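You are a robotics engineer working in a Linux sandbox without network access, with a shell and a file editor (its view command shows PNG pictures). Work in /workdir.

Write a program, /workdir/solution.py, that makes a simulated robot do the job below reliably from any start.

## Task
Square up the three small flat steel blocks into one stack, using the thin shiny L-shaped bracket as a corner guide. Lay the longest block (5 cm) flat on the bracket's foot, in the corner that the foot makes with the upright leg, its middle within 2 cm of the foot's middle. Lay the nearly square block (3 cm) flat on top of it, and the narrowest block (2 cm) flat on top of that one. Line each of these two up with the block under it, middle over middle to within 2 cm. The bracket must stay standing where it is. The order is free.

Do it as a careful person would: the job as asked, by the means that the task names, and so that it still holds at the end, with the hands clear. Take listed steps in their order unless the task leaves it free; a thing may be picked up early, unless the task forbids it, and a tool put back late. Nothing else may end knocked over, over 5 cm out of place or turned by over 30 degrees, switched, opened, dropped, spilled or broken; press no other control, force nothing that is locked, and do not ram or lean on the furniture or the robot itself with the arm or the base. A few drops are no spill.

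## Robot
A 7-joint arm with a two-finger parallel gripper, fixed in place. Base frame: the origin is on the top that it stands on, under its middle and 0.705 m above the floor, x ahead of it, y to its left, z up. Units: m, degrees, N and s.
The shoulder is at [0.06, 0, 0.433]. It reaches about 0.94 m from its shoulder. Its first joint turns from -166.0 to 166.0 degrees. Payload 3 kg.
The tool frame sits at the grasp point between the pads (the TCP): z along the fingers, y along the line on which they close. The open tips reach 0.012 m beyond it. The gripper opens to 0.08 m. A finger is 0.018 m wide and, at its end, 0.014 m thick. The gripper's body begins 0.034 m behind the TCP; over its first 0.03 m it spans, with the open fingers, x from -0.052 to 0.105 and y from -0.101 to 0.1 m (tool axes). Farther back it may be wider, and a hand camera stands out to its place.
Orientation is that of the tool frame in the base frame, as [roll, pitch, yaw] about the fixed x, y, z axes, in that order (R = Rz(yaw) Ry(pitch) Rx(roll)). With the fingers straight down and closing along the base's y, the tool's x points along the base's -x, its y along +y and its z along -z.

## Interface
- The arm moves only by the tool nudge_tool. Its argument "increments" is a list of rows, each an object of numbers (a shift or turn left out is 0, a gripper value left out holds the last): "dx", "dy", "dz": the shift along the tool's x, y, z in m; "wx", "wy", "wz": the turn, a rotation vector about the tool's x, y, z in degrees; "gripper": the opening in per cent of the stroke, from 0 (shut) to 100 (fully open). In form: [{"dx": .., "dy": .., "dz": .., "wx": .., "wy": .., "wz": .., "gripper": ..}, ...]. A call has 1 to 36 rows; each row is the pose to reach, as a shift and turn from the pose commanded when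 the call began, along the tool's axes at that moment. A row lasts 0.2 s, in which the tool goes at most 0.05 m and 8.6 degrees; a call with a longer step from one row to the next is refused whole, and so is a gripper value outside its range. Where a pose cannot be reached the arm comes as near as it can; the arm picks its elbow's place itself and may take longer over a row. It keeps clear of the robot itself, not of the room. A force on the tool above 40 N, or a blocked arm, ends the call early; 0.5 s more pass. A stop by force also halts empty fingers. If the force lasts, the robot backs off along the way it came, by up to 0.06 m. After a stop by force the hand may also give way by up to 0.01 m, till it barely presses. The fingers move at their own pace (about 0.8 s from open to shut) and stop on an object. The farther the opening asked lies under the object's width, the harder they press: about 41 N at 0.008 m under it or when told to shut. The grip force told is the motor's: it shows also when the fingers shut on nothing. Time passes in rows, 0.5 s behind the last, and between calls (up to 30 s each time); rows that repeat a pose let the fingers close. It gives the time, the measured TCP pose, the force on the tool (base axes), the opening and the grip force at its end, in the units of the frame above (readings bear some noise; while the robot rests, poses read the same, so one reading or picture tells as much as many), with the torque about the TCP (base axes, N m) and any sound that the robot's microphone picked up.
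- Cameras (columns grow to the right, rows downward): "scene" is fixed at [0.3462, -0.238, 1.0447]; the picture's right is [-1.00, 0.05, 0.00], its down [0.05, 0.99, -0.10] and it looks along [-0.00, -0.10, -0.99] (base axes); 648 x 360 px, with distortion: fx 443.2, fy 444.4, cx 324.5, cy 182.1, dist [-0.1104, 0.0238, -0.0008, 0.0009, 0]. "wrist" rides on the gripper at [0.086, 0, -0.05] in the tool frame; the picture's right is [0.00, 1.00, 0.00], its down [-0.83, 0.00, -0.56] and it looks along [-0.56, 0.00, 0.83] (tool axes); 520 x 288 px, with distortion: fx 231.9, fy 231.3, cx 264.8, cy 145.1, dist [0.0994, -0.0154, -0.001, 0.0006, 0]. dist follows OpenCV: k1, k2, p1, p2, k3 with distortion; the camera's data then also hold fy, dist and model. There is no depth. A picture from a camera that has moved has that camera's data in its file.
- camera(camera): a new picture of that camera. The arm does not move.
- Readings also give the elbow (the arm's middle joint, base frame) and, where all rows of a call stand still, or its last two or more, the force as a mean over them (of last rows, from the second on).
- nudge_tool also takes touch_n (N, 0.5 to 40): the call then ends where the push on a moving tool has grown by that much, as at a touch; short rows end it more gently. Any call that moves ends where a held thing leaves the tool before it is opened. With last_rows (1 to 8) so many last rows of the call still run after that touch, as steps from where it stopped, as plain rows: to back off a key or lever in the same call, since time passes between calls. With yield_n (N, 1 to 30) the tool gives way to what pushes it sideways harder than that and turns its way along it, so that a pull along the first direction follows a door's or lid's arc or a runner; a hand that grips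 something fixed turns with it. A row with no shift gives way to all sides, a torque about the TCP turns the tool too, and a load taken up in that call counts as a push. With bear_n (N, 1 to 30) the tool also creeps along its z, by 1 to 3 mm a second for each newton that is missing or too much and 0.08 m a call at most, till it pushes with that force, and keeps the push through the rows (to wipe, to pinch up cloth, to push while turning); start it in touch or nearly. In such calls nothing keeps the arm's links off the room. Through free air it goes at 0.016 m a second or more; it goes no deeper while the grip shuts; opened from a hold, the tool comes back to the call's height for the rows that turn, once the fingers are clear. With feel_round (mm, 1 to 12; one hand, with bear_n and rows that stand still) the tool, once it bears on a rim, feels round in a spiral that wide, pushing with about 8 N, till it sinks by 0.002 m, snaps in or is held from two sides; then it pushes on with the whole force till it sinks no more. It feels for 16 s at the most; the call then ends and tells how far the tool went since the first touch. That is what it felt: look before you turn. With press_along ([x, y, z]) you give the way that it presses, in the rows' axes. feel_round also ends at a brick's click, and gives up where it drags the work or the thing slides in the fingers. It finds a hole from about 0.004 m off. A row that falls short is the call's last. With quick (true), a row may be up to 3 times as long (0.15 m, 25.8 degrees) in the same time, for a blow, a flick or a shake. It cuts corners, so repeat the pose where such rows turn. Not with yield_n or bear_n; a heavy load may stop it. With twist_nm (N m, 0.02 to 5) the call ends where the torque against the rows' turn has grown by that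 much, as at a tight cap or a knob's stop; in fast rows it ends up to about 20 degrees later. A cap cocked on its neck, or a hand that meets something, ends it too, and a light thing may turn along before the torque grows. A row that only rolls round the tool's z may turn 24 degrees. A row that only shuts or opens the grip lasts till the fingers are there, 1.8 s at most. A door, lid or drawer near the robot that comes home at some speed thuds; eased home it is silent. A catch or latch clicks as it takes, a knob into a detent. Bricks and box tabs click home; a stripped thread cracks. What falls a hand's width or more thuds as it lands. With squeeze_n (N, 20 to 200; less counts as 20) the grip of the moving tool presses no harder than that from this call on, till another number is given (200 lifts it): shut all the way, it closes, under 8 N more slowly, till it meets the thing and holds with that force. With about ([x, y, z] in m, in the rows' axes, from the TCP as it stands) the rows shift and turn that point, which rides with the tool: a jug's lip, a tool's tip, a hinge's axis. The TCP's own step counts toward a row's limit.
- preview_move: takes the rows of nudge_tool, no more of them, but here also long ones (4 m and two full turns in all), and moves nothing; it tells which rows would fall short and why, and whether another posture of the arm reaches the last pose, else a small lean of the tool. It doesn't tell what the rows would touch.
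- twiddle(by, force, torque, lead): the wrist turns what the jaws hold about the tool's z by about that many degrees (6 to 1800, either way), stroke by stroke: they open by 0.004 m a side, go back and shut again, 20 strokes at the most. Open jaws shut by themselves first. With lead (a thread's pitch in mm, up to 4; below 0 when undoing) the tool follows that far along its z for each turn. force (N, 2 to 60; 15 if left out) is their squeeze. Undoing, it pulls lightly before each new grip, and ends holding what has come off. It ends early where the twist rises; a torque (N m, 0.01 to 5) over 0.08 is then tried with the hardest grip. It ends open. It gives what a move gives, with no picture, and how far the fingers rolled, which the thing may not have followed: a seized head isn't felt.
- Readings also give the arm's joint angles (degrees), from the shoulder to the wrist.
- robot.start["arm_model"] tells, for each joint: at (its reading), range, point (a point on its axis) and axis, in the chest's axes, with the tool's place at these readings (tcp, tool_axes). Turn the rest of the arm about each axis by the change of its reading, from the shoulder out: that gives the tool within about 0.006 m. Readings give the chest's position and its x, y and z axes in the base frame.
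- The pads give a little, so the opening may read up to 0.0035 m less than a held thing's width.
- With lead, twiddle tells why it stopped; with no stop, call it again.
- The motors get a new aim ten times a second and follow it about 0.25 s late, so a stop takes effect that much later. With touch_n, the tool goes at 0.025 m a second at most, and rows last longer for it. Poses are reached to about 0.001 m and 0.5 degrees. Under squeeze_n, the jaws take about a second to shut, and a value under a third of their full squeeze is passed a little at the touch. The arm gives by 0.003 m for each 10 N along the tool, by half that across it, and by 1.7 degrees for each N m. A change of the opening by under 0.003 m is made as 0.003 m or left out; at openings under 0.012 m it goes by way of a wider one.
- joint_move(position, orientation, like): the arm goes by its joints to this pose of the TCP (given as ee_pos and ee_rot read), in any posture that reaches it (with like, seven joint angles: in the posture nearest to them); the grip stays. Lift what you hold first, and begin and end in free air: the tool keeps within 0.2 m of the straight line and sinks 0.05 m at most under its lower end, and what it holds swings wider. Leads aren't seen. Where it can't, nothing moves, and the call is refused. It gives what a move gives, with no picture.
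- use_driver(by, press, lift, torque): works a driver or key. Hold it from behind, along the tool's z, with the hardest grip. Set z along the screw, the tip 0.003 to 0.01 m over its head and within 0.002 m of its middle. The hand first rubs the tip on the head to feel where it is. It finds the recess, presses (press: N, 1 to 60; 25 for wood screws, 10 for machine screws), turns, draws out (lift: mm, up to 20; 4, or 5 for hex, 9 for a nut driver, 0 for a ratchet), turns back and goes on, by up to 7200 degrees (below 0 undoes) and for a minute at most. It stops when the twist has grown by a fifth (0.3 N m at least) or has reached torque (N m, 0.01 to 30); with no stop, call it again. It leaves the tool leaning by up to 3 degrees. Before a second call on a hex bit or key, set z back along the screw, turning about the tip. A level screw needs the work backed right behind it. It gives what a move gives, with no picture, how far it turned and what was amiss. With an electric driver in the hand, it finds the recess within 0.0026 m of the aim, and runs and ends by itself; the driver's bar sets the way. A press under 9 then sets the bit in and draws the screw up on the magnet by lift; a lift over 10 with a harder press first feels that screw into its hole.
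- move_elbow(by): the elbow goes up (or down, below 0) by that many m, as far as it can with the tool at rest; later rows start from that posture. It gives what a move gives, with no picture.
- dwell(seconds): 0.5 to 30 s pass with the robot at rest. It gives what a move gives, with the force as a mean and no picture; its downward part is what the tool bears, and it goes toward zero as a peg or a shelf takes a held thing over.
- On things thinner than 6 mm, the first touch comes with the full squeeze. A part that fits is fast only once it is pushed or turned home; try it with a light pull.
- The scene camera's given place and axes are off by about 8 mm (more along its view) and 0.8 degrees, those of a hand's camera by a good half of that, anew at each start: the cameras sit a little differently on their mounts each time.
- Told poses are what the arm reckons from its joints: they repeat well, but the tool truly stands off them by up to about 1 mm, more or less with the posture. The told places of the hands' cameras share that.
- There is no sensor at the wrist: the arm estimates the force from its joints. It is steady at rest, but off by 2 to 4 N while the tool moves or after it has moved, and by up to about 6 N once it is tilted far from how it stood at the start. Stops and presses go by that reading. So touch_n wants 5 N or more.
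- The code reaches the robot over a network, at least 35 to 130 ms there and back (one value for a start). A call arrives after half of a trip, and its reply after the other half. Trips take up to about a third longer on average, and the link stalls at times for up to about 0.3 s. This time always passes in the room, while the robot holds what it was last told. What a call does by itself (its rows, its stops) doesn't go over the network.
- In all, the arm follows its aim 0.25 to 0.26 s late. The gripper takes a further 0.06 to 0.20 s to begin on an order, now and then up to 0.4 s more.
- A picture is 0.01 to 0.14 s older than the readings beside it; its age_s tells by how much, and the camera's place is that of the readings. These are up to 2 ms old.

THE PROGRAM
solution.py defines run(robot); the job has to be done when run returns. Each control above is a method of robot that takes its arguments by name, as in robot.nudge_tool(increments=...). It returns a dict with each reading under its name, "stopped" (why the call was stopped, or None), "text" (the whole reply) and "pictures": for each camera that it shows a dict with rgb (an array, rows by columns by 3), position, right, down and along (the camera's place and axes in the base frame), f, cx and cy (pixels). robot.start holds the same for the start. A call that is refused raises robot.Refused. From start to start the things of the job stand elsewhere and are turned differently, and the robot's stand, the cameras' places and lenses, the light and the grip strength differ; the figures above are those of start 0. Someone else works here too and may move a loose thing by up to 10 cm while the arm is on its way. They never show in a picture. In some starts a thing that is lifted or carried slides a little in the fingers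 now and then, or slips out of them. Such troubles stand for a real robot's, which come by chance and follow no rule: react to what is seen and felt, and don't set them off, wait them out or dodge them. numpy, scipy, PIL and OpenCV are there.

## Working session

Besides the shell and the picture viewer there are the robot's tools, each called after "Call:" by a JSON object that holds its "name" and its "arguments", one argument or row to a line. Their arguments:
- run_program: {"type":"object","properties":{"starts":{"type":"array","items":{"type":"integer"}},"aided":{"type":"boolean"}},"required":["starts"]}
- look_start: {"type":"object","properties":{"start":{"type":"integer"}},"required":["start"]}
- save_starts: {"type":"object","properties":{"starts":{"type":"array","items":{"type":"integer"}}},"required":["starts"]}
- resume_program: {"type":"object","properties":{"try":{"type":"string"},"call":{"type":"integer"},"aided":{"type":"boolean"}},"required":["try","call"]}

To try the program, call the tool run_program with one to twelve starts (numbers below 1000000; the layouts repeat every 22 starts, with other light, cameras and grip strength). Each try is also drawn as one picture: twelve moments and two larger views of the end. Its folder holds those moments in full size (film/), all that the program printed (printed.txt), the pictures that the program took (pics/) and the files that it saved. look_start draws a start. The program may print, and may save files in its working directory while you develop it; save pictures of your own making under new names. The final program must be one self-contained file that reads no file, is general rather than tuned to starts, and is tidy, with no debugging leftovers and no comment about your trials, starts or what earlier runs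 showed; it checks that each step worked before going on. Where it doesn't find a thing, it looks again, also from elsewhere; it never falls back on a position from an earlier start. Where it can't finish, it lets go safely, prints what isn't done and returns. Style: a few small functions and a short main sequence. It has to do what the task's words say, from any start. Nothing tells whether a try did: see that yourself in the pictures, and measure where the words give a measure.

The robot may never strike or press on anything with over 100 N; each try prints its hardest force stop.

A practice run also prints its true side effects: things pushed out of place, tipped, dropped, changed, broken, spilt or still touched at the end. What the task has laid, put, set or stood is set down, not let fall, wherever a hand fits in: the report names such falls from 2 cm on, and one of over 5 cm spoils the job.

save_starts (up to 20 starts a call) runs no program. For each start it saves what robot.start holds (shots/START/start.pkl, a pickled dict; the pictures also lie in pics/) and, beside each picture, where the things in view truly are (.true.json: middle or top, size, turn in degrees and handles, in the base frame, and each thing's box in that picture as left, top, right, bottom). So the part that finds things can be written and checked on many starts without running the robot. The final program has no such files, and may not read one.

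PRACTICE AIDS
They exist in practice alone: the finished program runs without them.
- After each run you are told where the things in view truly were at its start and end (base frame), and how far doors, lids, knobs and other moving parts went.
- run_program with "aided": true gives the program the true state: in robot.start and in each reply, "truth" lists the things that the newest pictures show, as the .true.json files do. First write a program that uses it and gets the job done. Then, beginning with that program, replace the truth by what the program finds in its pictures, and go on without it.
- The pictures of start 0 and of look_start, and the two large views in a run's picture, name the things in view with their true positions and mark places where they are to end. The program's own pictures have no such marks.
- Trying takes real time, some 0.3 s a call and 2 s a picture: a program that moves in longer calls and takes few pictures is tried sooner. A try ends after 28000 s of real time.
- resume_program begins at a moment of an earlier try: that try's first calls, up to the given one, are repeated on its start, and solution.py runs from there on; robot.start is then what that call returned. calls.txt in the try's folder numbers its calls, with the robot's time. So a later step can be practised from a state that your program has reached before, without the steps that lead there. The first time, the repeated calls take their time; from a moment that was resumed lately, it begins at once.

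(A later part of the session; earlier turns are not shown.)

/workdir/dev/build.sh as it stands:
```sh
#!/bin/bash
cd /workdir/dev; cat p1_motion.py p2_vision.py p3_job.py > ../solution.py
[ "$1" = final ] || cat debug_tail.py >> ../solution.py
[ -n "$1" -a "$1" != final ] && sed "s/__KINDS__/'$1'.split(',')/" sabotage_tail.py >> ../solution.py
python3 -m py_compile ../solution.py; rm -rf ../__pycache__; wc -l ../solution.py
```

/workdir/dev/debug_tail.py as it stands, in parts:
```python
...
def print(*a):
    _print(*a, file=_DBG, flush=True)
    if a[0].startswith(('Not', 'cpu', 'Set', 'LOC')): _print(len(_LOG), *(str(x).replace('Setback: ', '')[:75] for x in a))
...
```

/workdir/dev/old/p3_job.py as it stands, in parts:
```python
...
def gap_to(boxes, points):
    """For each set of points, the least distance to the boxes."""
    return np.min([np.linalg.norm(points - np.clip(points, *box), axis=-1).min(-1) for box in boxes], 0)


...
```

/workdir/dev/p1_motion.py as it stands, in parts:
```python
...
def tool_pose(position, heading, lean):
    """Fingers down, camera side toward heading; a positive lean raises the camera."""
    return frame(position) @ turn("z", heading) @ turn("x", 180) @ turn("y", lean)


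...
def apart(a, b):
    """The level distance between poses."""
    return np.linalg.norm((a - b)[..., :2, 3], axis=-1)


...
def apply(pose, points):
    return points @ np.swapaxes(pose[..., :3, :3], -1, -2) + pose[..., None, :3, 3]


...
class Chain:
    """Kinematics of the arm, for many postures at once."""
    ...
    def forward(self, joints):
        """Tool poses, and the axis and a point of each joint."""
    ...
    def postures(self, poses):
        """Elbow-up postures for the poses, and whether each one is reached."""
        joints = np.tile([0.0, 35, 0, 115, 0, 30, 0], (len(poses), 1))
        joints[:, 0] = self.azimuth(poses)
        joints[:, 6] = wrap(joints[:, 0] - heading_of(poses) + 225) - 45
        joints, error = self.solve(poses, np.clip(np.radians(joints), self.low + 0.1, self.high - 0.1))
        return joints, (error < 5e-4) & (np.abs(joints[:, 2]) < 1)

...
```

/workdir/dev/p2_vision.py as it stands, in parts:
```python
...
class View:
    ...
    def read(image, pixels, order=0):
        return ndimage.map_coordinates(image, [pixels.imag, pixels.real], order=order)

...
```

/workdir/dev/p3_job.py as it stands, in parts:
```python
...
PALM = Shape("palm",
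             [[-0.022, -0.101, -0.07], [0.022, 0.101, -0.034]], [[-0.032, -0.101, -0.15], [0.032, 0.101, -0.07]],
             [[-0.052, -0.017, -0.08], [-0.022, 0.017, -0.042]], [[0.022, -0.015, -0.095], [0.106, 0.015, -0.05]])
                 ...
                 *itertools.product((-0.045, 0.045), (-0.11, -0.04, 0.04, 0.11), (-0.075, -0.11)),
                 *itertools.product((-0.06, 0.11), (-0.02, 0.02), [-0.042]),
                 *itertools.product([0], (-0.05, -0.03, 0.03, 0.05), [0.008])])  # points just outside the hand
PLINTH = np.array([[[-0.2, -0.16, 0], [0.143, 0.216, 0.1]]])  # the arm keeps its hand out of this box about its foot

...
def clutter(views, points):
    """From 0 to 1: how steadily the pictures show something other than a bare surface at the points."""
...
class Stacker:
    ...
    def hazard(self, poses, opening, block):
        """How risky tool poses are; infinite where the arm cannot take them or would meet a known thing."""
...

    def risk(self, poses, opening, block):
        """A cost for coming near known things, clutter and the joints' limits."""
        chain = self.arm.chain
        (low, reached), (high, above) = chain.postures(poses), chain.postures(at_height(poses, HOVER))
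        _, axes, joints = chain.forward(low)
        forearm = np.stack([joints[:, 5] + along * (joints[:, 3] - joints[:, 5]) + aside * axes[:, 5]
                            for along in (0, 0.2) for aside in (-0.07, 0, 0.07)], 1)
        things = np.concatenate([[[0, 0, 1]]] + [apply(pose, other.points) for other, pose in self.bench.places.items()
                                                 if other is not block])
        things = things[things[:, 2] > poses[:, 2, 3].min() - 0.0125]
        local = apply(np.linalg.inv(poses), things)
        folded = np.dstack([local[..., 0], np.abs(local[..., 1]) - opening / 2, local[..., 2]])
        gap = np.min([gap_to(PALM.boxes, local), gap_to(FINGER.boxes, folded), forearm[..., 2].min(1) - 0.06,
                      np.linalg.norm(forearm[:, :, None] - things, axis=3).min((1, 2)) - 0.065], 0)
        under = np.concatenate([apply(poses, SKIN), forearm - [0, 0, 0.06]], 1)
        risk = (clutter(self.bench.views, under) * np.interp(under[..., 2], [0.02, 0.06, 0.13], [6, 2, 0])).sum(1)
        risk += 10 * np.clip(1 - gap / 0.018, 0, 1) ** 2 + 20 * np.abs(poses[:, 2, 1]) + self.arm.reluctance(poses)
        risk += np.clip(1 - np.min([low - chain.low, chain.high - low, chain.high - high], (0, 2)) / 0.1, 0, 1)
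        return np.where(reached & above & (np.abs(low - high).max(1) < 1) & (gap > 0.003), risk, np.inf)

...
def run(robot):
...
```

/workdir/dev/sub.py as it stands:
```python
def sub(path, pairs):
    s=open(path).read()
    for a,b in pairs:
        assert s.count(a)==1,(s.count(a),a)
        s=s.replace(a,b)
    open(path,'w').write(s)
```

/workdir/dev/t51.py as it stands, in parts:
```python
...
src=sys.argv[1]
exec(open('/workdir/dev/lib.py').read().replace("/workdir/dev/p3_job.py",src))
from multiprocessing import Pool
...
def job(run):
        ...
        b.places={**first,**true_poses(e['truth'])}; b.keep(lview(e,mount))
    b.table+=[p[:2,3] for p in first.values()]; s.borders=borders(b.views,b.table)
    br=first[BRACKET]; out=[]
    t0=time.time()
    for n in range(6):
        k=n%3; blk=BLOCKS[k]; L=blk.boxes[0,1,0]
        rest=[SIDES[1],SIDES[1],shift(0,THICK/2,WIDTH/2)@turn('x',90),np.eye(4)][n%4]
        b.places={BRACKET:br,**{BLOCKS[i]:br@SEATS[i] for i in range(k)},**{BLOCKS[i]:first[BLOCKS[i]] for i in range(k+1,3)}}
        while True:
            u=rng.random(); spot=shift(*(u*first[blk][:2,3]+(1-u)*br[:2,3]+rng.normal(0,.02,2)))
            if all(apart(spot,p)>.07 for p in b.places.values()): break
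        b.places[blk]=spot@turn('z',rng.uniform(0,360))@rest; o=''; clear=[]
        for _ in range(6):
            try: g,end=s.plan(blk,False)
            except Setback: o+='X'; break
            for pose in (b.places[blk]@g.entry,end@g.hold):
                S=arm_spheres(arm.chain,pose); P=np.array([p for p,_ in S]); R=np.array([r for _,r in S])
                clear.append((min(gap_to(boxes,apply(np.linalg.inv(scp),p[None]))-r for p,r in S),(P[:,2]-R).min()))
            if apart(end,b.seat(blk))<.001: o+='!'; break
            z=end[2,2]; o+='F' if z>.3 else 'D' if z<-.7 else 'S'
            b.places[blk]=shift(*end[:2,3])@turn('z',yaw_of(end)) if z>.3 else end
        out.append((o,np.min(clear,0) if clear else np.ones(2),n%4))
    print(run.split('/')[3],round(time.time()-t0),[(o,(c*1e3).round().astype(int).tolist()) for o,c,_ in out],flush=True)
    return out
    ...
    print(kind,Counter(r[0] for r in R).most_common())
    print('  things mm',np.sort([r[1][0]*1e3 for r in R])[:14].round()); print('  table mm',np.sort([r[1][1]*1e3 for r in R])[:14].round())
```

```bash
cd /workdir/dev && python3 - <<'EOF'
from sub import sub
sub('t51.py',[("while True:\n            u=rng.random()","for tr in range(999):\n            u=rng.random()"),("rng.normal(0,.02,2)","rng.normal(0,.02+tr*.0003,2)"),
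("    print(run.split('/')[3]","    if 0: print(run.split('/')[3]")])
s=open('p3_job.py').read()
i=s.index('    def risk('); print(s[i:i+1700])
EOF
export OMP_NUM_THREADS=1 OPENBLAS_NUM_THREADS=1; time timeout 500 python3 t51.py /workdir/dev/old/v5/p3_job.py 2 24
```

```text
    def risk(self, poses, opening, block):
        """A cost for coming near known things, clutter and the joints' limits."""
        chain = self.arm.chain
        (low, reached), (high, above) = chain.postures(poses), chain.postures(at_height(poses, HOVER))
        _, axes, joints = chain.forward(low)
        forearm = np.stack([joints[:, 5] + along * (joints[:, 3] - joints[:, 5]) + aside * axes[:, 5]
                            for along in (0, 0.2) for aside in (-0.07, 0, 0.07)], 1)
        things = np.concatenate([[[0, 0, 1]]] + [apply(pose, other.points) for other, pose in self.bench.places.items()
                                                 if other is not block])
        things = things[things[:, 2] > poses[:, 2, 3].min() - 0.0125]
        local = apply(np.linalg.inv(poses), things)
        folded = np.dstack([local[..., 0], np.abs(local[..., 1]) - opening / 2, local[..., 2]])
        gap = np.min([gap_to(PALM.boxes, local), gap_to(FINGER.boxes, folded), forearm[..., 2].min(1) - 0.06,
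                      np.linalg.norm(forearm[:, :, None] - things, axis=3).min((1, 2)) - 0.065], 0)
        under = np.concatenate([apply(poses, SKIN), forearm - [0, 0, 0.06]], 1)
        risk = (clutter(self.bench.views, under) * np.interp(under[..., 2], [0.02, 0.06, 0.13], [6, 2, 0])).sum(1)
        risk += 10 * np.clip(1 - gap / 0.018, 0, 1) ** 2 + 20 * np.abs(poses[:, 2, 1]) + self.arm.reluctance(poses)
        risk += np.clip(1 - np.min([low - chain.low, chain.high - low, chain.high - high], (0, 2)) / 0.1, 0, 1)
        return np.where(reached & above & (np.abs(low - high).max(1) < 1) & (gap > 0.003), risk, np.inf)

    def free_spots(self, block):
        """Poses on bare 
23 138
(0, 1) [('SF!', 80), ('S!', 11), ('DSF!', 1)]
  things mm [-43. -29. -29. -26. -25. -25. -25. -22. -22. -22. -14. -14. -13. -13.]
  table mm [44. 55. 55. 55. 55. 55. 55. 56. 56. 57. 57. 57. 57. 57.]
(2,) [('F!', 20), ('SF!', 3)]
  things mm [ 5. 19. 30. 34. 37. 42. 56. 67. 81. 86. 86. 90. 94. 98.]
  table mm [49. 57. 72. 77. 77. 77. 77. 77. 77. 77. 77. 77. 77. 77.]
(3,) [('!', 21), ('F!', 2)]
  things mm [ 41.  64.  72.  72.  97. 100. 105. 107. 107. 108. 110. 116. 118. 122.]
  table mm [101. 106. 113. 121. 123. 124. 124. 124. 124. 124. 124. 124. 124. 124.]
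real	3m22.532s
user	6m28.050s
sys	0m4.838s
```

```bash
cd /workdir/dev && python3 - <<'EOF'
from sub import sub
sub('p3_job.py',[
("for along in (0, 0.2) for aside in (-0.07, 0, 0.07)], 1)","for along in (0, 0.2, 0.4) for aside in (-0.04, 0.02, 0.08)], 1)"),
("forearm - [0, 0, 0.06]], 1)","*(forearm + offset for offset in BELLY)], 1)"),
("        risk += np.clip(1 - np.min([low","        risk += np.interp(forearm[..., 2].min(1), [0.06, 0.17], [10, 0])\n        risk += np.clip(1 - np.min([low"),
("PLINTH = ","BELLY = [(0, 0, -0.06), *itertools.product((-0.05, 0.05), (-0.05, 0.05), [-0.045])]  # just under the forearm\nPLINTH = "),
('"""A cost for coming near known things, clutter and the joints\' limits."""','"""A cost for coming near known things, clutter and the joints\' limits, and for a low forearm."""'),
])
sub('t51.py',[("print('  things mm'","print('  under 5 mm:',sum(r[1][0]<.005 for r in R),'of',len(R)); print('  things mm'")])
EOF
grep -n "BELLY" p*.py; export OMP_NUM_THREADS=1 OPENBLAS_NUM_THREADS=1; time timeout 560 python3 t51.py /workdir/dev/p3_job.py 2 24
```

```text
p3_job.py:15:BELLY = [(0, 0, -0.06), *itertools.product((-0.05, 0.05), (-0.05, 0.05), [-0.045])]  # just under the forearm
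p3_job.py:335:        under = np.concatenate([apply(poses, SKIN), *(forearm + offset for offset in BELLY)], 1)
23 138
(0, 1) [('SF!', 87), ('S!', 4), ('DSF!', 1)]
  under 5 mm: 24 of 92
  things mm [-43. -36. -26. -26. -26. -25. -25. -25. -25. -25. -25. -25. -25. -25.]
  table mm [57. 57. 57. 57. 57. 59. 59. 70. 70. 70. 70. 70. 70. 70.]
(2,) [('F!', 20), ('SF!', 3)]
  under 5 mm: 0 of 23
  things mm [56. 57. 61. 65. 67. 70. 81. 83. 86. 86. 90. 92. 94. 98.]
  table mm [77. 77. 77. 77. 77. 77. 77. 77. 80. 84. 84. 84. 84. 97.]
(3,) [('!', 21), ('F!', 2)]
  under 5 mm: 0 of 23
  things mm [ 41.  64.  72.  72.  97. 100. 105. 107. 107. 108. 110. 116. 118. 122.]
  table mm [113. 121. 122. 123. 124. 124. 124. 124. 124. 124. 124. 124. 124. 124.]
real	3m45.919s
user	7m13.449s
sys	0m7.812s
```

```bash
cd /workdir/dev && python3 - <<'EOF'
from sub import sub
sub('t51.py',[("for pose in (b.places[blk]@g.entry,end@g.hold):","for what,pose in (('pick',b.places[blk]@g.entry),('put',end@g.hold)):"),
("            if apart(end,b.seat","""                if clear[-1][0]<.0 and len(sys.argv)>4:
                    G=[gap_to(boxes,apply(np.linalg.inv(scp),p[None]))-r for p,r in S]; i=np.argmin(G)
                    print(run.split('/')[3][-3:],o,what,'tcp',apply(np.linalg.inv(scp),pose[None,:3,3])[0],'lean %.0f'%np.degrees(np.arcsin(pose[2,0])),'sphere',i,apply(np.linalg.inv(scp),P[i][None])[0],'gap %.0f'%(G[i]*1e3),'clutter',clutter(b.views,P[i][None]-[0,0,.05]),'risk',s.hazard(pose[None],.05,blk),flush=True)
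            if apart(end,b.seat""")])
EOF
export OMP_NUM_THREADS=1 OPENBLAS_NUM_THREADS=1; time timeout 560 python3 t51.py /workdir/dev/p3_job.py 2 12 v
```

```text
364 S pick tcp [ 0.06 -0.31  0.02] lean 55 sphere 10 [ 0.06 -0.17  0.12] gap -25 clutter [0.6] risk [2.86]
364 S pick tcp [ 0.06 -0.31  0.01] lean 45 sphere 10 [ 0.06 -0.19  0.13] gap -3 clutter [0.6] risk [1.94]
362 S pick tcp [ 0.15 -0.31  0.02] lean 55 sphere 10 [ 0.15 -0.17  0.12] gap -12 clutter [0.] risk [0.92]
364 S pick tcp [ 0.06 -0.31  0.02] lean 55 sphere 10 [ 0.06 -0.17  0.12] gap -25 clutter [0.6] risk [2.86]
364 S pick tcp [ 0.06 -0.31  0.02] lean 55 sphere 10 [ 0.06 -0.17  0.12] gap -25 clutter [0.6] risk [2.86]
367 S pick tcp [ 0.03 -0.31  0.02] lean 55 sphere 10 [ 0.03 -0.17  0.12] gap -25 clutter [0.03] risk [1.14]
369 S pick tcp [ 0.03 -0.31  0.02] lean 55 sphere 10 [ 0.03 -0.17  0.12] gap -25 clutter [0.76] risk [0.35]
369 S pick tcp [ 0.03 -0.31  0.03] lean 55 sphere 10 [ 0.03 -0.17  0.12] gap -21 clutter [0.76] risk [0.34]
369  put tcp [ 0.03 -0.31  0.03] lean 55 sphere 10 [ 0.03 -0.17  0.12] gap -23 clutter [0.76] risk [0.33]
372 S pick tcp [ 0.09 -0.31  0.03] lean 65 sphere 10 [ 0.13 -0.16  0.1 ] gap -36 clutter [0.41] risk [3.32]
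372  put tcp [ 0.09 -0.31  0.02] lean 55 sphere 10 [ 0.13 -0.18  0.12] gap -22 clutter [0.41] risk [0.77]
372  put tcp [ 0.09 -0.31  0.02] lean 55 sphere 10 [ 0.13 -0.18  0.12] gap -22 clutter [0.41] risk [0.77]
372 D put tcp [ 0.09 -0.31  0.03] lean 55 sphere 10 [ 0.13 -0.18  0.12] gap -20 clutter [0.41] risk [0.72]
376 S pick tcp [ 0.05 -0.31  0.03] lean 65 sphere 10 [ 0.05 -0.16  0.1 ] gap -43 clutter [0.6] risk [1.]
376  put tcp [ 0.05 -0.31  0.02] lean 55 sphere 10 [ 0.05 -0.17  0.12] gap -26 clutter [0.16] risk [0.69]
376 S pick tcp [ 0.05 -0.31  0.02] lean 55 sphere 10 [ 0.05 -0.17  0.12] gap -25 clutter [0.16] risk [0.56]
376 S pick tcp [ 0.05 -0.31  0.02] lean 55 sphere 10 [ 0.05 -0.17  0.12] gap -25 clutter [0.16] risk [0.56]
12 72
(0, 1) [('SF!', 43), ('S!', 4), ('DSF!', 1)]
  under 5 mm: 17 of 48
  things mm [-43. -36. -26. -25. -25. -25. -25. -25. -25. -25. -23. -22. -22. -21.]
  table mm [57. 57. 57. 57. 70. 70. 70. 70. 70. 70. 70. 70. 70. 70.]
(2,) [('F!', 9), ('SF!', 3)]
  under 5 mm: 0 of 12
  things mm [ 70.  81.  83.  90.  92.  94.  98. 102. 113. 120. 132. 133.]
  table mm [ 77.  77.  77.  77.  77.  84.  84.  84.  97. 100. 102. 104.]
(3,) [('!', 11), ('F!', 1)]
  under 5 mm: 0 of 12
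  things mm [ 64.  72.  97. 107. 110. 116. 118. 151. 155. 175. 178. 185.]
  table mm [113. 122. 124. 124. 124. 124. 124. 124. 124. 124. 124. 131.]
real	2m2.953s
user	3m41.774s
sys	0m4.662s
```

```bash
cd /workdir/dev && python3 - <<'EOF'
from sub import sub
sub('p3_job.py',[
("                 *itertools.product((-0.06, 0.11), (-0.02, 0.02), [-0.042]),\n","                 *itertools.product((-0.06, 0.11), (-0.02, 0.02), [-0.042]),\n                 *itertools.product((-0.065, 0.065), (-0.04, 0, 0.04), (-0.15, -0.18, -0.21, -0.25)),\n"),
("# points just outside the hand","# just outside the hand and wrist"),
])
EOF
sed -n 8,17p p3_job.py; export OMP_NUM_THREADS=1 OPENBLAS_NUM_THREADS=1; time timeout 560 python3 t51.py /workdir/dev/p3_job.py 2 24 v
```

```text
PALM = Shape("palm",
             [[-0.022, -0.101, -0.07], [0.022, 0.101, -0.034]], [[-0.032, -0.101, -0.15], [0.032, 0.101, -0.07]],
             [[-0.052, -0.017, -0.08], [-0.022, 0.017, -0.042]], [[0.022, -0.015, -0.095], [0.106, 0.015, -0.05]])
SKIN = np.array([*itertools.product((-0.025, 0.025), np.linspace(-0.11, 0.11, 9), [-0.032]),
                 *itertools.product((-0.045, 0.045), (-0.11, -0.04, 0.04, 0.11), (-0.075, -0.11)),
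                 *itertools.product((-0.06, 0.11), (-0.02, 0.02), [-0.042]),
                 *itertools.product((-0.065, 0.065), (-0.04, 0, 0.04), (-0.15, -0.18, -0.21, -0.25)),
                 *itertools.product([0], (-0.05, -0.03, 0.03, 0.05), [0.008])])  # just outside the hand and wrist
BELLY = [(0, 0, -0.06), *itertools.product((-0.05, 0.05), (-0.05, 0.05), [-0.045])]  # just under the forearm
PLINTH = np.array([[[-0.2, -0.16, 0], [0.143, 0.216, 0.1]]])  # the arm keeps its hand out of this box about its foot
362  put tcp [ 0.15 -0.31  0.03] lean 55 sphere 10 [ 0.15 -0.17  0.12] gap -10 clutter [0.] risk [1.16]
362 S pick tcp [ 0.15 -0.31  0.02] lean 55 sphere 10 [ 0.15 -0.17  0.12] gap -12 clutter [0.] risk [1.23]
364  put tcp [-0.02 -0.31  0.03] lean 55 sphere 10 [-0.02 -0.17  0.12] gap -23 clutter [0.03] risk [5.21]
364  put tcp [-0.02 -0.31  0.03] lean 55 sphere 10 [-0.02 -0.17  0.12] gap -23 clutter [0.03] risk [5.21]
362 S pick tcp [ 0.15 -0.31  0.02] lean 55 sphere 10 [ 0.15 -0.17  0.12] gap -12 clutter [0.] risk [1.23]
367 S pick tcp [ 0.03 -0.31  0.02] lean 55 sphere 10 [ 0.03 -0.17  0.12] gap -25 clutter [0.03] risk [3.68]
23 138
(0, 1) [('SF!', 84), ('S!', 7), ('DSF!', 1)]
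  under 5 mm: 7 of 92
  things mm [-25. -23. -23. -12. -12. -10.   1.  10.  14.  14.  14.  14.  16.  16.]
  table mm [57. 57. 57. 57. 57. 57. 57. 57. 57. 70. 70. 70. 70. 70.]
(2,) [('F!', 20), ('SF!', 3)]
  under 5 mm: 0 of 23
  things mm [ 7. 37. 56. 57. 61. 74. 81. 86. 86. 86. 90. 92. 94. 98.]
  table mm [77. 77. 77. 77. 77. 77. 77. 77. 80. 84. 84. 84. 84. 97.]
(3,) [('!', 21), ('F!', 2)]
  under 5 mm: 0 of 23
  things mm [ 41.  64.  72.  72.  97. 100. 105. 107. 107. 108. 110. 116. 118. 122.]
  table mm [113. 121. 122. 123. 124. 124. 124. 124. 124. 124. 124. 124. 124. 124.]
real	3m45.493s
user	7m10.978s
sys	0m8.421s
```

```bash
cd /workdir/dev && sed -n 1,30p sabotage_tail.py | cut -c1-160; ./build.sh flip
```

```text
# ---- practice harness: makes awkward situations on purpose
_rng = np.random.default_rng()
_KINDS = __KINDS__
_done = set()
_plan0, _pick0, _grasps0 = Stacker.plan, Stacker.pick, grasps
_now = {}
def _plan(self, block, aside):
    global grasps
    _now['kind'] = None
    if block not in _done and self.bench.height(block) == 0 and not aside:
        _now['kind'] = _rng.choice(_KINDS)
    if _now['kind'] == 'stand':
        w = _grasps0(block, 1.0); lean = np.degrees(np.arctan2(w.hold[:, 2, 0], -w.hold[:, 2, 2]))
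        along = np.einsum('ni,ni->n', w.hold[:, :2, 3], w.hold[:, :2, 0])
        ok = (np.abs(lean - 40) < 1) & (along < -0.001) & (w.cost < 4) & (np.abs(w.entry - w.hold).max((1, 2)) < 1e-6) & ((w.span == WIDTH) == (_rng.random() < 
        starts = self.bench.places[block] @ FLIPS
        h = self.hazard(starts[:, None] @ w.entry[ok], w.span[ok] + 0.024, block)
        if np.isfinite(h.min()) and h.min() < 4:
            i, j = np.unravel_index(h.argmin(), h.shape); self.bench.places[block] = starts[i]
            return Grasp(*(v[ok][j] for v in w)), starts[i]
        _now['kind'] = None
    return _plan0(self, block, aside)
def _letgo(self):
    arm = self.arm
    arm.robot.nudge_tool(increments=[{'gripper': 100}]); arm.held = 0
    arm.reply = arm.robot.nudge_tool(increments=[{'gripper': 100}]); arm.rise()
    raise Setback('harness ' + _now['kind'])
def _pick(self, block, grasp):
    _pick0(self, block, grasp)
1177 ../solution.py
```

Call:
{"name": "run_program", "arguments": {
  "starts": [472,364,376,372],
  "aided": true
}}

```text
start 472: the program ran to its end; ended at 1113 s after 590 calls; force stops 0; side effects: none; picture: runs/049_start472/film.png
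truly, at the start (base frame, m): 50 mm gauge block middle [0.879, 0.004, 0.005], turned 111.0 degrees; angle bracket middle [0.735, 0.101, 0.03], turned 86.0 degrees; 30 mm gauge block middle [0.609, -0.084, 0.005], turned 158.0 degrees; 20 mm gauge block middle [0.511, 0.002, 0.005], turned -112.0 degrees
truly, at the end (base frame, m): 50 mm gauge block middle [0.736, 0.097, 0.007], turned 85.0 degrees; angle bracket middle [0.735, 0.099, 0.03], turned 85.0 degrees; 30 mm gauge block middle [0.735, 0.095, 0.016], turned 85.0 degrees; 20 mm gauge block middle [0.735, 0.096, 0.025], turned 85.0 degrees; turntable switch middle [0.786, 0.208, 0.039], slid to 0.0 (shut 0.0, open 0.018); primed door hinge half middle [0.91, 0.22, 0.029], turned 20.0 degrees; turntable plate middle [0.72, 0.33, 0.037], turned to 0.0 degrees (shut 0.0, open 360.0); scanning turntable middle [0.72, 0.315, 0.015], turned 0.0 degrees; microfibre cloth middle [1.127, 0.248, 0.003], its own corners [[1.027, 0.145, 0.003], [1.224, 0.146, 0.003], [1.224, 0.344, 0.003], [1.027, 0.343, 0.004]], 100% lying open
truly, parts that move: turntable switch slides from 0 (shut) to 18 (open) mm: 0 at the start, 0 to 0 on the way, 0 at the end; turntable plate turns from 0 (shut) to 360 (open) degrees: 0 at the start, 0 to 0 on the way, 0 at the end; lens shutter slides from 0 (shut) to 34 (open) mm: 0 at the start, 0 to 0 on the way, 0 at the end; scanner power key slides from 0 (shut) to 2 (open) mm: -0 at the start, -0 to -0 on the way, -0 at the end; scanner scan key slides from 0 (shut) to 2 (open) mm: -0 at the start, -0 to -0 on the way, -0 at the end
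19 LOCATE 5 cm block [0.5600 0.0748 0.0176] yaw -0.2 tilt 90 support 0.86
19 LOCATED up 0.01 [0.31, -0.32]
21 Set harness flipped 5 cm block
29 LOCATE 5 cm block [0.6000 0.0022 0.0000] yaw 30.4 tilt 0 support 0.91
29 LOCATED up -1.00 [0.0, -1.42]
31 a block slipped out of the fingers
39 LOCATE 5 cm block [0.6060 -0.0069 0.0000] yaw 23.7 tilt 0 support 0.93
39 LOCATED up 1.00 [1.64, 0.0]
57 LOCATE 3 cm block [0.5999 -0.0022 0.0148] yaw 42.0 tilt 90 support 0.83
57 LOCATED up -0.01 [0.11, -0.32]
59 Set harness flipped 3 cm block
67 LOCATE 3 cm block [0.5991 0.0004 0.0000] yaw -0.3 tilt 0 support 0.95
67 LOCATED up -1.00 [0.0, -1.63]
69 a block slipped out of the fingers
77 LOCATE 3 cm block [0.6144 -0.0053 0.0000] yaw 22.9 tilt 0 support 0.92
77 LOCATED up -1.00 [0.0, -1.6]
79 a block slipped out of the fingers
87 LOCATE 3 cm block [0.6026 -0.0225 0.0000] yaw -0.2 tilt 0 support 0.92
87 LOCATED up 1.00 [1.64, 0.0]
105 LOCATE 2 cm block [0.5602 0.0048 0.0172] yaw 0.6 tilt 89 support 0.82
105 LOCATED up 0.01 [0.31, -0.31]
107 a block slipped out of the fingers
115 LOCATE 2 cm block [0.5265 0.0106 0.0096] yaw -42.7 tilt 90 support 0.87
115 LOCATED up 0.01 [0.31, -0.29]
117 a block slipped out of the fingers
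125 LOCATE 2 cm block [0.6162 0.0184 0.0098] yaw -110.2 tilt 90 support 0.82
125 LOCATED up 0.00 [0.08, -0.3]
127 Set harness flipped 2 cm block
135 LOCATE 2 cm block [0.6020 0.0020 0.0000] yaw 60.1 tilt 0 support 0.88
135 LOCATED up -1.00 [0.0, -1.32]
145 LOCATE 2 cm block [0.5602 0.0054 0.0175] yaw 1.1 tilt 89 support 0.83
145 LOCATED up 0.01 [0.31, -0.31]
155 LOCATE 2 cm block [0.5597 0.0012 0.0000] yaw 29.5 tilt 0 support 0.90
155 LOCATED up 1.00 [1.64, 0.0]
162 cpu 90.652508105

start 364: the program ran to its end; ended at 1140 s after 615 calls; force stops 1, the hardest at 40 N; side effects: none; picture: runs/049_start364/film.png
truly, at the start (base frame, m): 50 mm gauge block middle [0.707, -0.02, 0.005], turned -129.0 degrees; angle bracket middle [0.597, 0.112, 0.03], turned 96.0 degrees; 30 mm gauge block middle [0.457, -0.067, 0.005], turned 47.0 degrees; 20 mm gauge block middle [0.631, -0.044, 0.005], turned -98.0 degrees
truly, at the end (base frame, m): 50 mm gauge block middle [0.598, 0.104, 0.007], turned 97.0 degrees; angle bracket middle [0.597, 0.106, 0.03], turned 97.0 degrees; 30 mm gauge block middle [0.598, 0.102, 0.016], turned -83.0 degrees; 20 mm gauge block middle [0.598, 0.1, 0.025], turned -83.0 degrees; turntable plate middle [0.77, 0.33, 0.037], turned to 0.0 degrees (shut 0.0, open 360.0); scanning turntable middle [0.77, 0.315, 0.015], turned 0.0 degrees; lens shutter middle [0.426, 0.307, 0.037], slid to 0.0005 (shut 0.0, open 0.034); primed door hinge half middle [0.96, 0.22, 0.029], turned 20.0 degrees; red scanner panel middle [0.301, 0.32, 0.05], turned 0.0 degrees; scanner power key middle [0.261, 0.198, 0.07], slid to -0.0 (shut 0.0, open 0.002); scanner scan key middle [0.261, 0.238, 0.07], slid to -0.0 (shut 0.0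, open 0.002); cast bearing flange middle [0.97, 0.36, 0.025], turned 0.0 degrees
truly, parts that move: turntable switch slides from 0 (shut) to 18 (open) mm: 0 at the start, 0 to 0 on the way, 0 at the end; turntable plate turns from 0 (shut) to 360 (open) degrees: 0 at the start, 0 to 0 on the way, 0 at the end; lens shutter slides from 0 (shut) to 34 (open) mm: 0 at the start, 0 to 0.5 on the way, 0.5 at the end; scanner power key slides from 0 (shut) to 2 (open) mm: -0 at the start, -0 to -0 on the way, -0 at the end; scanner scan key slides from 0 (shut) to 2 (open) mm: -0 at the start, -0 to -0 on the way, -0 at the end
18 LOCATE 5 cm block [0.3607 0.0014 0.0259] yaw -109.1 tilt 90 support 0.81
18 LOCATED up -0.01 [0.43, -0.48]
20 the 5 cm block is not where it was
24 LOCATE 5 cm block [0.3604 0.0018 0.0258] yaw -178.0 tilt 90 support 0.77
24 LOCATED up -0.01 [0.3, -0.16]
26 Set harness flipped 5 cm block
34 LOCATE 5 cm block [0.5201 0.0008 0.0000] yaw -90.1 tilt 0 support 0.92
34 LOCATED up -1.00 [0.0, -1.4]
44 LOCATE 5 cm block [0.3597 0.0064 0.0263] yaw -53.3 tilt 90 support 0.81
44 LOCATED up 0.00 [0.33, -0.19]
62 LOCATE 3 cm block [0.4395 0.0435 0.0155] yaw -150.6 tilt 90 support 0.75
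62 LOCATED up -0.01 [0.3, -0.31]
63 the hand met something on its way to the 3 cm block
69 Set harness flipped 3 cm block
77 LOCATE 3 cm block [0.4788 0.0034 0.0000] yaw -59.9 tilt 0 support 0.85
77 LOCATED up -1.00 [0.0, -1.57]
87 LOCATE 3 cm block [0.3595 0.0053 0.0153] yaw -89.4 tilt 89 support 0.81
87 LOCATED up 0.02 [0.31, -0.11]
97 LOCATE 3 cm block [0.3598 0.0003 0.0000] yaw -59.8 tilt 0 support 0.83
97 LOCATED up 1.00 [-0.06, 0.0]
115 LOCATE 2 cm block [0.3590 0.0030 0.0181] yaw 1.7 tilt 89 support 0.80
115 LOCATED up -0.01 [0.31, -0.33]
117 Set harness flipped 2 cm block
125 LOCATE 2 cm block [0.4737 -0.0003 0.0000] yaw 0.6 tilt 0 support 0.85
125 LOCATED up -1.00 [0.0, -1.37]
135 LOCATE 2 cm block [0.3601 -0.0065 0.0179] yaw 2.5 tilt 90 support 0.81
135 LOCATED up 0.01 [0.32, -0.27]
145 LOCATE 2 cm block [0.4804 0.0013 0.0000] yaw 1.6 tilt 0 support 0.82
145 LOCATED up 1.00 [0.26, 0.0]
152 cpu 80.286400458

start 376: the program ran to its end; ended at 1148 s after 620 calls; force stops 0; side effects: none; picture: runs/049_start376/film.png
truly, at the start (base frame, m): 50 mm gauge block middle [0.823, -0.013, 0.005], turned 30.0 degrees; angle bracket middle [0.53, -0.078, 0.03], turned 121.0 degrees; 30 mm gauge block middle [0.315, 0.074, 0.005], turned 121.0 degrees; 20 mm gauge block middle [0.714, -0.048, 0.005], turned 84.0 degrees; scanner power key middle [0.311, 0.198, 0.07], slid to -0.0 (shut 0.0, open 0.002); scanner scan key middle [0.311, 0.238, 0.07], slid to -0.0 (shut 0.0, open 0.002)
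truly, at the end (base frame, m): 50 mm gauge block middle [0.531, -0.08, 0.007], turned -59.0 degrees; angle bracket middle [0.53, -0.078, 0.03], turned 121.0 degrees; 30 mm gauge block middle [0.533, -0.081, 0.016], turned -59.0 degrees; 20 mm gauge block middle [0.532, -0.081, 0.025], turned -59.0 degrees; scanner power key middle [0.311, 0.198, 0.07], slid to -0.0 (shut 0.0, open 0.002); scanner scan key middle [0.311, 0.238, 0.07], slid to -0.0 (shut 0.0, open 0.002); lens shutter middle [0.476, 0.307, 0.037], slid to 0.0 (shut 0.0, open 0.034); red scanner panel middle [0.351, 0.32, 0.05], turned 0.0 degrees; turntable switch middle [0.886, 0.208, 0.039], slid to 0.0 (shut 0.0, open 0.018)
truly, parts that move: scanner power key slides from 0 (shut) to 2 (open) mm: -0 at the start, -0 to -0 on the way, -0 at the end; scanner scan key slides from 0 (shut) to 2 (open) mm: -0 at the start, -0 to -0 on the way, -0 at the end; turntable switch slides from 0 (shut) to 18 (open) mm: 0 at the start, 0 to 0 on the way, 0 at the end; turntable plate turns from 0 (shut) to 360 (open) degrees: 0 at the start, 0 to 0 on the way, 0 at the end; battery latch turns from 0 (shut) to 90 (open) degrees: 0 at the start, 0 to 0 on the way, 0 at the end; lens shutter slides from 0 (shut) to 34 (open) mm: 0 at the start, 0 to 0 on the way, 0 at the end
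10 the 5 cm block is not where it was
14 LOCATE 5 cm block [0.8593 -0.0910 0.0000] yaw 19.7 tilt 0 support 0.92
14 LOCATED up -1.00 [0.0, -1.59]
24 LOCATE 5 cm block [0.4405 0.0420 0.0246] yaw -96.5 tilt 90 support 0.85
24 LOCATED up -0.01 [0.35, -0.47]
26 Set harness flipped 5 cm block
34 LOCATE 5 cm block [0.4798 0.0005 0.0000] yaw -30.0 tilt 0 support 0.94
34 LOCATED up -1.00 [0.0, -1.42]
44 LOCATE 5 cm block [0.5605 0.0463 0.0247] yaw -104.6 tilt 90 support 0.88
44 LOCATED up 0.01 [0.45, -0.43]
54 LOCATE 5 cm block [0.5606 0.0400 0.0000] yaw 0.3 tilt 0 support 0.90
54 LOCATED up 1.00 [1.63, 0.0]
72 LOCATE 3 cm block [0.5601 0.0461 0.0147] yaw -81.9 tilt 89 support 0.86
72 LOCATED up 0.01 [0.27, -0.43]
74 Set harness flipped 3 cm block
82 LOCATE 3 cm block [0.5596 0.0399 0.0000] yaw 0.8 tilt 0 support 0.92
82 LOCATED up -1.00 [0.0, -1.39]
92 LOCATE 3 cm block [0.5604 0.0452 0.0146] yaw -105.9 tilt 89 support 0.84
92 LOCATED up 0.01 [0.43, -0.39]
102 LOCATE 3 cm block [0.5600 0.0401 0.0000] yaw 0.1 tilt 0 support 0.93
102 LOCATED up 1.00 [1.63, 0.0]
120 LOCATE 2 cm block [0.6805 0.0029 0.0171] yaw 0.3 tilt 90 support 0.83
120 LOCATED up -0.00 [0.36, -0.46]
122 Set harness flipped 2 cm block
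130 LOCATE 2 cm block [0.6812 0.0018 0.0000] yaw 1.1 tilt 0 support 0.90
130 LOCATED up -1.00 [0.0, -1.63]
140 LOCATE 2 cm block [0.6806 0.0027 0.0173] yaw -0.6 tilt 90 support 0.85
140 LOCATED up -0.01 [0.42, -0.46]
150 LOCATE 2 cm block [0.6808 0.0008 0.0000] yaw 0.4 tilt 0 support 0.93
150 LOCATED up 1.00 [1.63, 0.0]
157 cpu 87.284586816

start 372: the program ran to its end; ended at 1131 s after 629 calls; force stops 0; side effects: none; picture: runs/049_start372/film.png
truly, at the start (base frame, m): 50 mm gauge block middle [0.502, -0.565, 0.005], turned -158.0 degrees; angle bracket middle [0.364, -0.389, 0.03], turned -148.0 degrees; 30 mm gauge block middle [0.12, -0.223, 0.005], turned 5.0 degrees; 20 mm gauge block middle [0.418, -0.31, 0.005], turned 163.0 degrees; scanner power key middle [0.289, -0.009, 0.07], slid to -0.0 (shut 0.0, open 0.002)
truly, at the end (base frame, m): 50 mm gauge block middle [0.366, -0.388, 0.007], turned -149.0 degrees; angle bracket middle [0.364, -0.389, 0.03], turned -148.0 degrees; 30 mm gauge block middle [0.366, -0.387, 0.016], turned -148.0 degrees; 20 mm gauge block middle [0.366, -0.388, 0.025], turned -148.0 degrees; scanner power key middle [0.289, -0.009, 0.07], slid to -0.0 (shut 0.0, open 0.002); lens shutter middle [0.483, -0.049, 0.037], slid to 0.0 (shut 0.0, open 0.034); turntable switch middle [0.703, -0.408, 0.039], slid to 0.0 (shut 0.0, open 0.018); red scanner panel middle [0.403, 0.049, 0.05], turned -45.0 degrees; scanning turntable middle [0.732, -0.286, 0.015], turned -45.0 degrees
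truly, parts that move: scanner power key slides from 0 (shut) to 2 (open) mm: -0 at the start, -0 to -0 on the way, -0 at the end; turntable switch slides from 0 (shut) to 18 (open) mm: 0 at the start, 0 to 0 on the way, 0 at the end; turntable plate turns from 0 (shut) to 360 (open) degrees: 0 at the start, 0 to 0 on the way, 0 at the end; lens shutter slides from 0 (shut) to 34 (open) mm: 0 at the start, 0 to 0 on the way, 0 at the end; scanner scan key slides from 0 (shut) to 2 (open) mm: -0 at the start, -0 to -0 on the way, -0 at the end
19 LOCATE 5 cm block [0.2789 -0.2808 0.0245] yaw -30.2 tilt 90 support 0.90
19 LOCATED up -0.00 [0.31, -0.32]
21 Set harness flipped 5 cm block
29 LOCATE 5 cm block [0.3201 -0.3207 0.0000] yaw 29.5 tilt 0 support 0.93
29 LOCATED up -1.00 [0.0, -1.64]
39 LOCATE 5 cm block [0.2750 -0.2829 0.0246] yaw -58.7 tilt 90 support 0.89
39 LOCATED up 0.00 [0.31, -0.32]
64 LOCATE 3 cm block [0.2781 -0.2815 0.0165] yaw -61.0 tilt 90 support 0.88
64 LOCATED up -0.01 [0.15, -0.31]
66 Set harness flipped 3 cm block
74 LOCATE 3 cm block [0.2809 -0.2800 0.0000] yaw -60.4 tilt 0 support 0.94
74 LOCATED up -1.00 [0.0, -1.5]
84 LOCATE 3 cm block [0.2829 -0.2787 0.0168] yaw -59.6 tilt 90 support 0.86
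84 LOCATED up -0.00 [0.3, -0.31]
94 LOCATE 3 cm block [0.2811 -0.2805 0.0000] yaw -60.1 tilt 0 support 0.93
94 LOCATED up 1.00 [1.73, 0.0]
112 LOCATE 2 cm block [0.2782 -0.2816 0.0168] yaw -60.5 tilt 90 support 0.86
112 LOCATED up -0.00 [0.27, -0.31]
114 Set harness flipped 2 cm block
122 LOCATE 2 cm block [0.2807 -0.2804 0.0000] yaw -60.1 tilt 0 support 0.91
122 LOCATED up -1.00 [0.0, -1.73]
132 LOCATE 2 cm block [0.2780 -0.2817 0.0168] yaw -61.0 tilt 90 support 0.83
132 LOCATED up -0.00 [0.3, -0.29]
142 LOCATE 2 cm block [0.2810 -0.2800 0.0000] yaw -59.3 tilt 0 support 0.92
142 LOCATED up 1.00 [1.73, 0.0]
149 cpu 78.90967858100001
```

```bash
cd /workdir/runs/049_start364 && grep -n "STOP\|Setback\|PLAN\|touch=True z 0.0[3-9]\|touch=True z 0.1" debug.txt | cut -c1-230 | grep -n -B2 -A2 "STOP\|met some" | cut -c1-250 | head -40; grep -n "pic 6[2-9] \|pic 70" debug.txt | cut -c1-120
```

```text
10-168:PLAN 3 cm block from [0.4397 0.0345 0.0156] yaw -150.6 to [0.4808 -0.0013 0.0051] yaw 120.0 aside True span 0.035 lean 60 offset [0. 0.] cost 4.00
11-172:     lower touch=True z 0.0560 goal 0.0455 F [0.4, -1.3, 2.2]
12:173:Setback: the hand met something on its way to the 3 cm block
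13-182:PLAN 3 cm block from [0.4397 0.0345 0.0156] yaw 29.4 to [0.4811 -0.0019 0.0075] yaw -60.0 aside True span 0.035 lean -60 offset [0. 0.] cost 4.70
14-211:PLAN 3 cm block from [0.4788 0.0034 0.0090] yaw -59.9 to [0.3600 0.0045 0.0157] yaw -90.0 aside False span 0.035 lean 30 offset [ 0.006 -0.   ] cost 4.06
15:220:     STOP nudge_tool 584.6 [0.3602, 0.0107, 0.0184] stopped in row 12: the force on the tool passed its limit at 40 N (the readings are from after the stop); the commanded pose is now the measured one None
16-238:PLAN 3 cm block from [0.3595 0.0053 0.0153] yaw 90.6 to [0.3604 -0.0007 0.0026] yaw -60.0 aside False span 0.035 lean -40 offset [0. 0.] cost 1.70
17-267:PLAN 3 cm block from [0.3598 0.0003 0.0000] yaw 120.2 to [0.5972 0.1038 0.0115] yaw -82.8 aside False span 0.035 lean 20 offset [-0.006  0.   ] cost 0.30
170:  pic 62 t=443.9 at [0.439 0.049 0.125] h 91 lean -30 ['confirm', 'pick', 'move_next']
174:  pic 63 t=461.1 at [0.597 0.103 0.125] h -83 lean 0 ['look_at', 'circle', 'review']
175:  pic 64 t=464.2 at [0.562 0.121 0.125] h -173 lean 0 ['look_at', 'circle', 'review']
176:  pic 65 t=467.4 at [0.593 0.138 0.125] h 97 lean 0 ['look_at', 'circle', 'review']
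177:  pic 66 t=474.7 at [0.627 0.129 0.125] h 7 lean 0 ['look_at', 'circle', 'review']
184:  pic 67 t=483.2 at [0.439 0.049 0.125] h -89 lean 30 ['confirm', 'pick', 'move_next']
186:  pic 68 t=488.3 at [0.439 0.049 0.045] h -89 lean 30 ['confirm', 'pick', 'move_next']
193:  pic 69 t=517.9 at [0.597 0.103 0.125] h -83 lean 0 ['look_at', 'circle', 'review']
194:  pic 70 t=521.1 at [0.562 0.122 0.125] h -173 lean 0 ['look_at', 'circle', 'review']
```

```bash
cd /workdir/runs/049_start364 && sed -n '166,173p;211,226p' debug.txt | cut -c1-200; awk '$2>440 && $2<452 || $2>570 && $2<592' calls.txt | tr '\n' ';'; cd ../../dev; python3 - <<'EOF'
exec(open('lib.py').read())
ch=Chain(_st0); np.set_printoptions(precision=3)
for pos,h,l in (([0.439,0.049,0.056],91,-30),):
    q,ok=ch.postures(tool_pose(pos,h,l)[None]); p,ax,pt=ch.forward(q); print(np.degrees(q),pt[0,3],pt[0,5],pt[0,6],ax[0,5]); print(apply(p[0],PALM.corners[3]))
EOF
```

```text
LOCATE 3 cm block [0.4395 0.0435 0.0155] yaw -150.6 tilt 90 support 0.75
LOCATED up -0.01 [0.3, -0.31]
PLAN 3 cm block from [0.4397 0.0345 0.0156] yaw -150.6 to [0.4808 -0.0013 0.0051] yaw 120.0 aside True span 0.035 lean 60 offset [0. 0.] cost 4.00
EDGE [(-90, 0.16), (-90, 0.17), (-90, 0.19), (90, 0.13), (90, 0.14), (90, 0.15)]
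  pic 62 t=443.9 at [0.439 0.049 0.125] h 91 lean -30 ['confirm', 'pick', 'move_next']
     refit 3 cm block n=1 support 0.90 moved [2.  0.3 0. ] -1.4
     lower touch=True z 0.0560 goal 0.0455 F [0.4, -1.3, 2.2]
Setback: the hand met something on its way to the 3 cm block
PLAN 3 cm block from [0.4788 0.0034 0.0090] yaw -59.9 to [0.3600 0.0045 0.0157] yaw -90.0 aside False span 0.035 lean 30 offset [ 0.006 -0.   ] cost 4.06
EDGE [(-90, 0.16), (-90, 0.17), (-90, 0.18), (-90, 0.19), (90, 0.13), (90, 0.14), (90, 0.15)]
  pic 77 t=554.8 at [ 0.482 -0.002  0.125] h -60 lean -30 ['confirm', 'pick', 'move_next']
     refit 3 cm block n=1 support 0.78 moved [ 2.1 -0.1  0. ] 0.4
  pic 78 t=560.0 at [ 0.483 -0.004  0.046] h -60 lean -30 ['confirm', 'pick', 'move_next']
     refit 3 cm block n=1 support 0.61 moved [-6.1  1.6  0. ] -1.7
     lower touch=False z 0.0159 goal 0.0159 F [0.2, 0.5, 1.2]
RAMP from [0.479 0.001 0.016] need [0. 0. 0.] got [0. 0.]
RAMP from [0.36  0.011 0.022] need [0. 0. 0.] got [0. 0.]
     STOP nudge_tool 584.6 [0.3602, 0.0107, 0.0184] stopped in row 12: the force on the tool passed its limit at 40 N (the readings are from after the stop); the commanded pose is now the measured one
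     lower touch=True z 0.0184 goal 0.0173 F [1.0, -0.2, 0.3]
  pic 79 t=592.9 at [0.597 0.103 0.125] h -82 lean 0 ['look_at', 'circle', 'review']
  pic 80 t=596.0 at [0.561 0.121 0.125] h -172 lean 0 ['look_at', 'circle', 'review']
  pic 81 t=599.1 at [0.592 0.138 0.125] h 98 lean 0 ['look_at', 'circle', 'review']
  pic 82 t=606.4 at [0.626 0.13  0.125] h 8 lean 0 ['look_at', 'circle', 'review']
     refit bracket n=4 support 0.71 moved [-0.5 -0.2  0. ] -0.3
249 441.0 s joint_move;250 442.7 s joint_move;251 443.9 s joint_move;252 444.0 s camera;253 445.0 s nudge_tool;254 448.8 s nudge_tool;255 450.0 s nudge_tool;256 451.6 s nudge_tool;320 570.3 s joint_move;321 573.5 s joint_move;322 575.0 s joint_move;323 575.9 s joint_move;324 580.7 s nudge_tool;325 581.6 s nudge_tool;326 584.6 s nudge_tool;327 585.6 s nudge_tool;328 587.5 s nudge_tool;329 588.7 s nudge_tool;330 590.0 s joint_move;331 591.8 s joint_move;[[ 68.203  47.809 -38.351 145.845  14.912  12.144 109.679]] [0.21  0.239 0.597] [0.355 0.125 0.25 ] [0.438 0.099 0.143] [-0.35   0.81  -0.471]
[[0.423 0.115 0.127]
 [0.423 0.093 0.088]
 [0.453 0.116 0.127]
 [0.453 0.093 0.088]
 [0.422 0.188 0.085]
 [0.422 0.166 0.046]
 [0.452 0.189 0.085]
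 [0.452 0.166 0.046]]
```

```bash
cd /workdir/dev && ./build.sh final && awk 'length>120' ../solution.py | wc -l && grep -n -i "debug\|pickle\|open(\|truth\|harness" ../solution.py; diff old/v5/solution.py ../solution.py
```

```text
1028 ../solution.py
0
533c533,535
<                  *itertools.product([0], (-0.05, -0.03, 0.03, 0.05), [0.008])])  # points just outside the hand
---
>                  *itertools.product((-0.065, 0.065), (-0.04, 0, 0.04), (-0.15, -0.18, -0.21, -0.25)),
>                  *itertools.product([0], (-0.05, -0.03, 0.03, 0.05), [0.008])])  # just outside the hand and wrist
> BELLY = [(0, 0, -0.06), *itertools.product((-0.05, 0.05), (-0.05, 0.05), [-0.045])]  # just under the forearm
840c842
<         """A cost for coming near known things, clutter and the joints' limits."""
---
>         """A cost for coming near known things, clutter and the joints' limits, and for a low forearm."""
845c847
<                             for along in (0, 0.2) for aside in (-0.07, 0, 0.07)], 1)
---
>                             for along in (0, 0.2, 0.4) for aside in (-0.04, 0.02, 0.08)], 1)
853c855
<         under = np.concatenate([apply(poses, SKIN), forearm - [0, 0, 0.06]], 1)
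---
>         under = np.concatenate([apply(poses, SKIN), *(forearm + offset for offset in BELLY)], 1)
855a858
>         risk += np.interp(forearm[..., 2].min(1), [0.06, 0.17], [10, 0])
```

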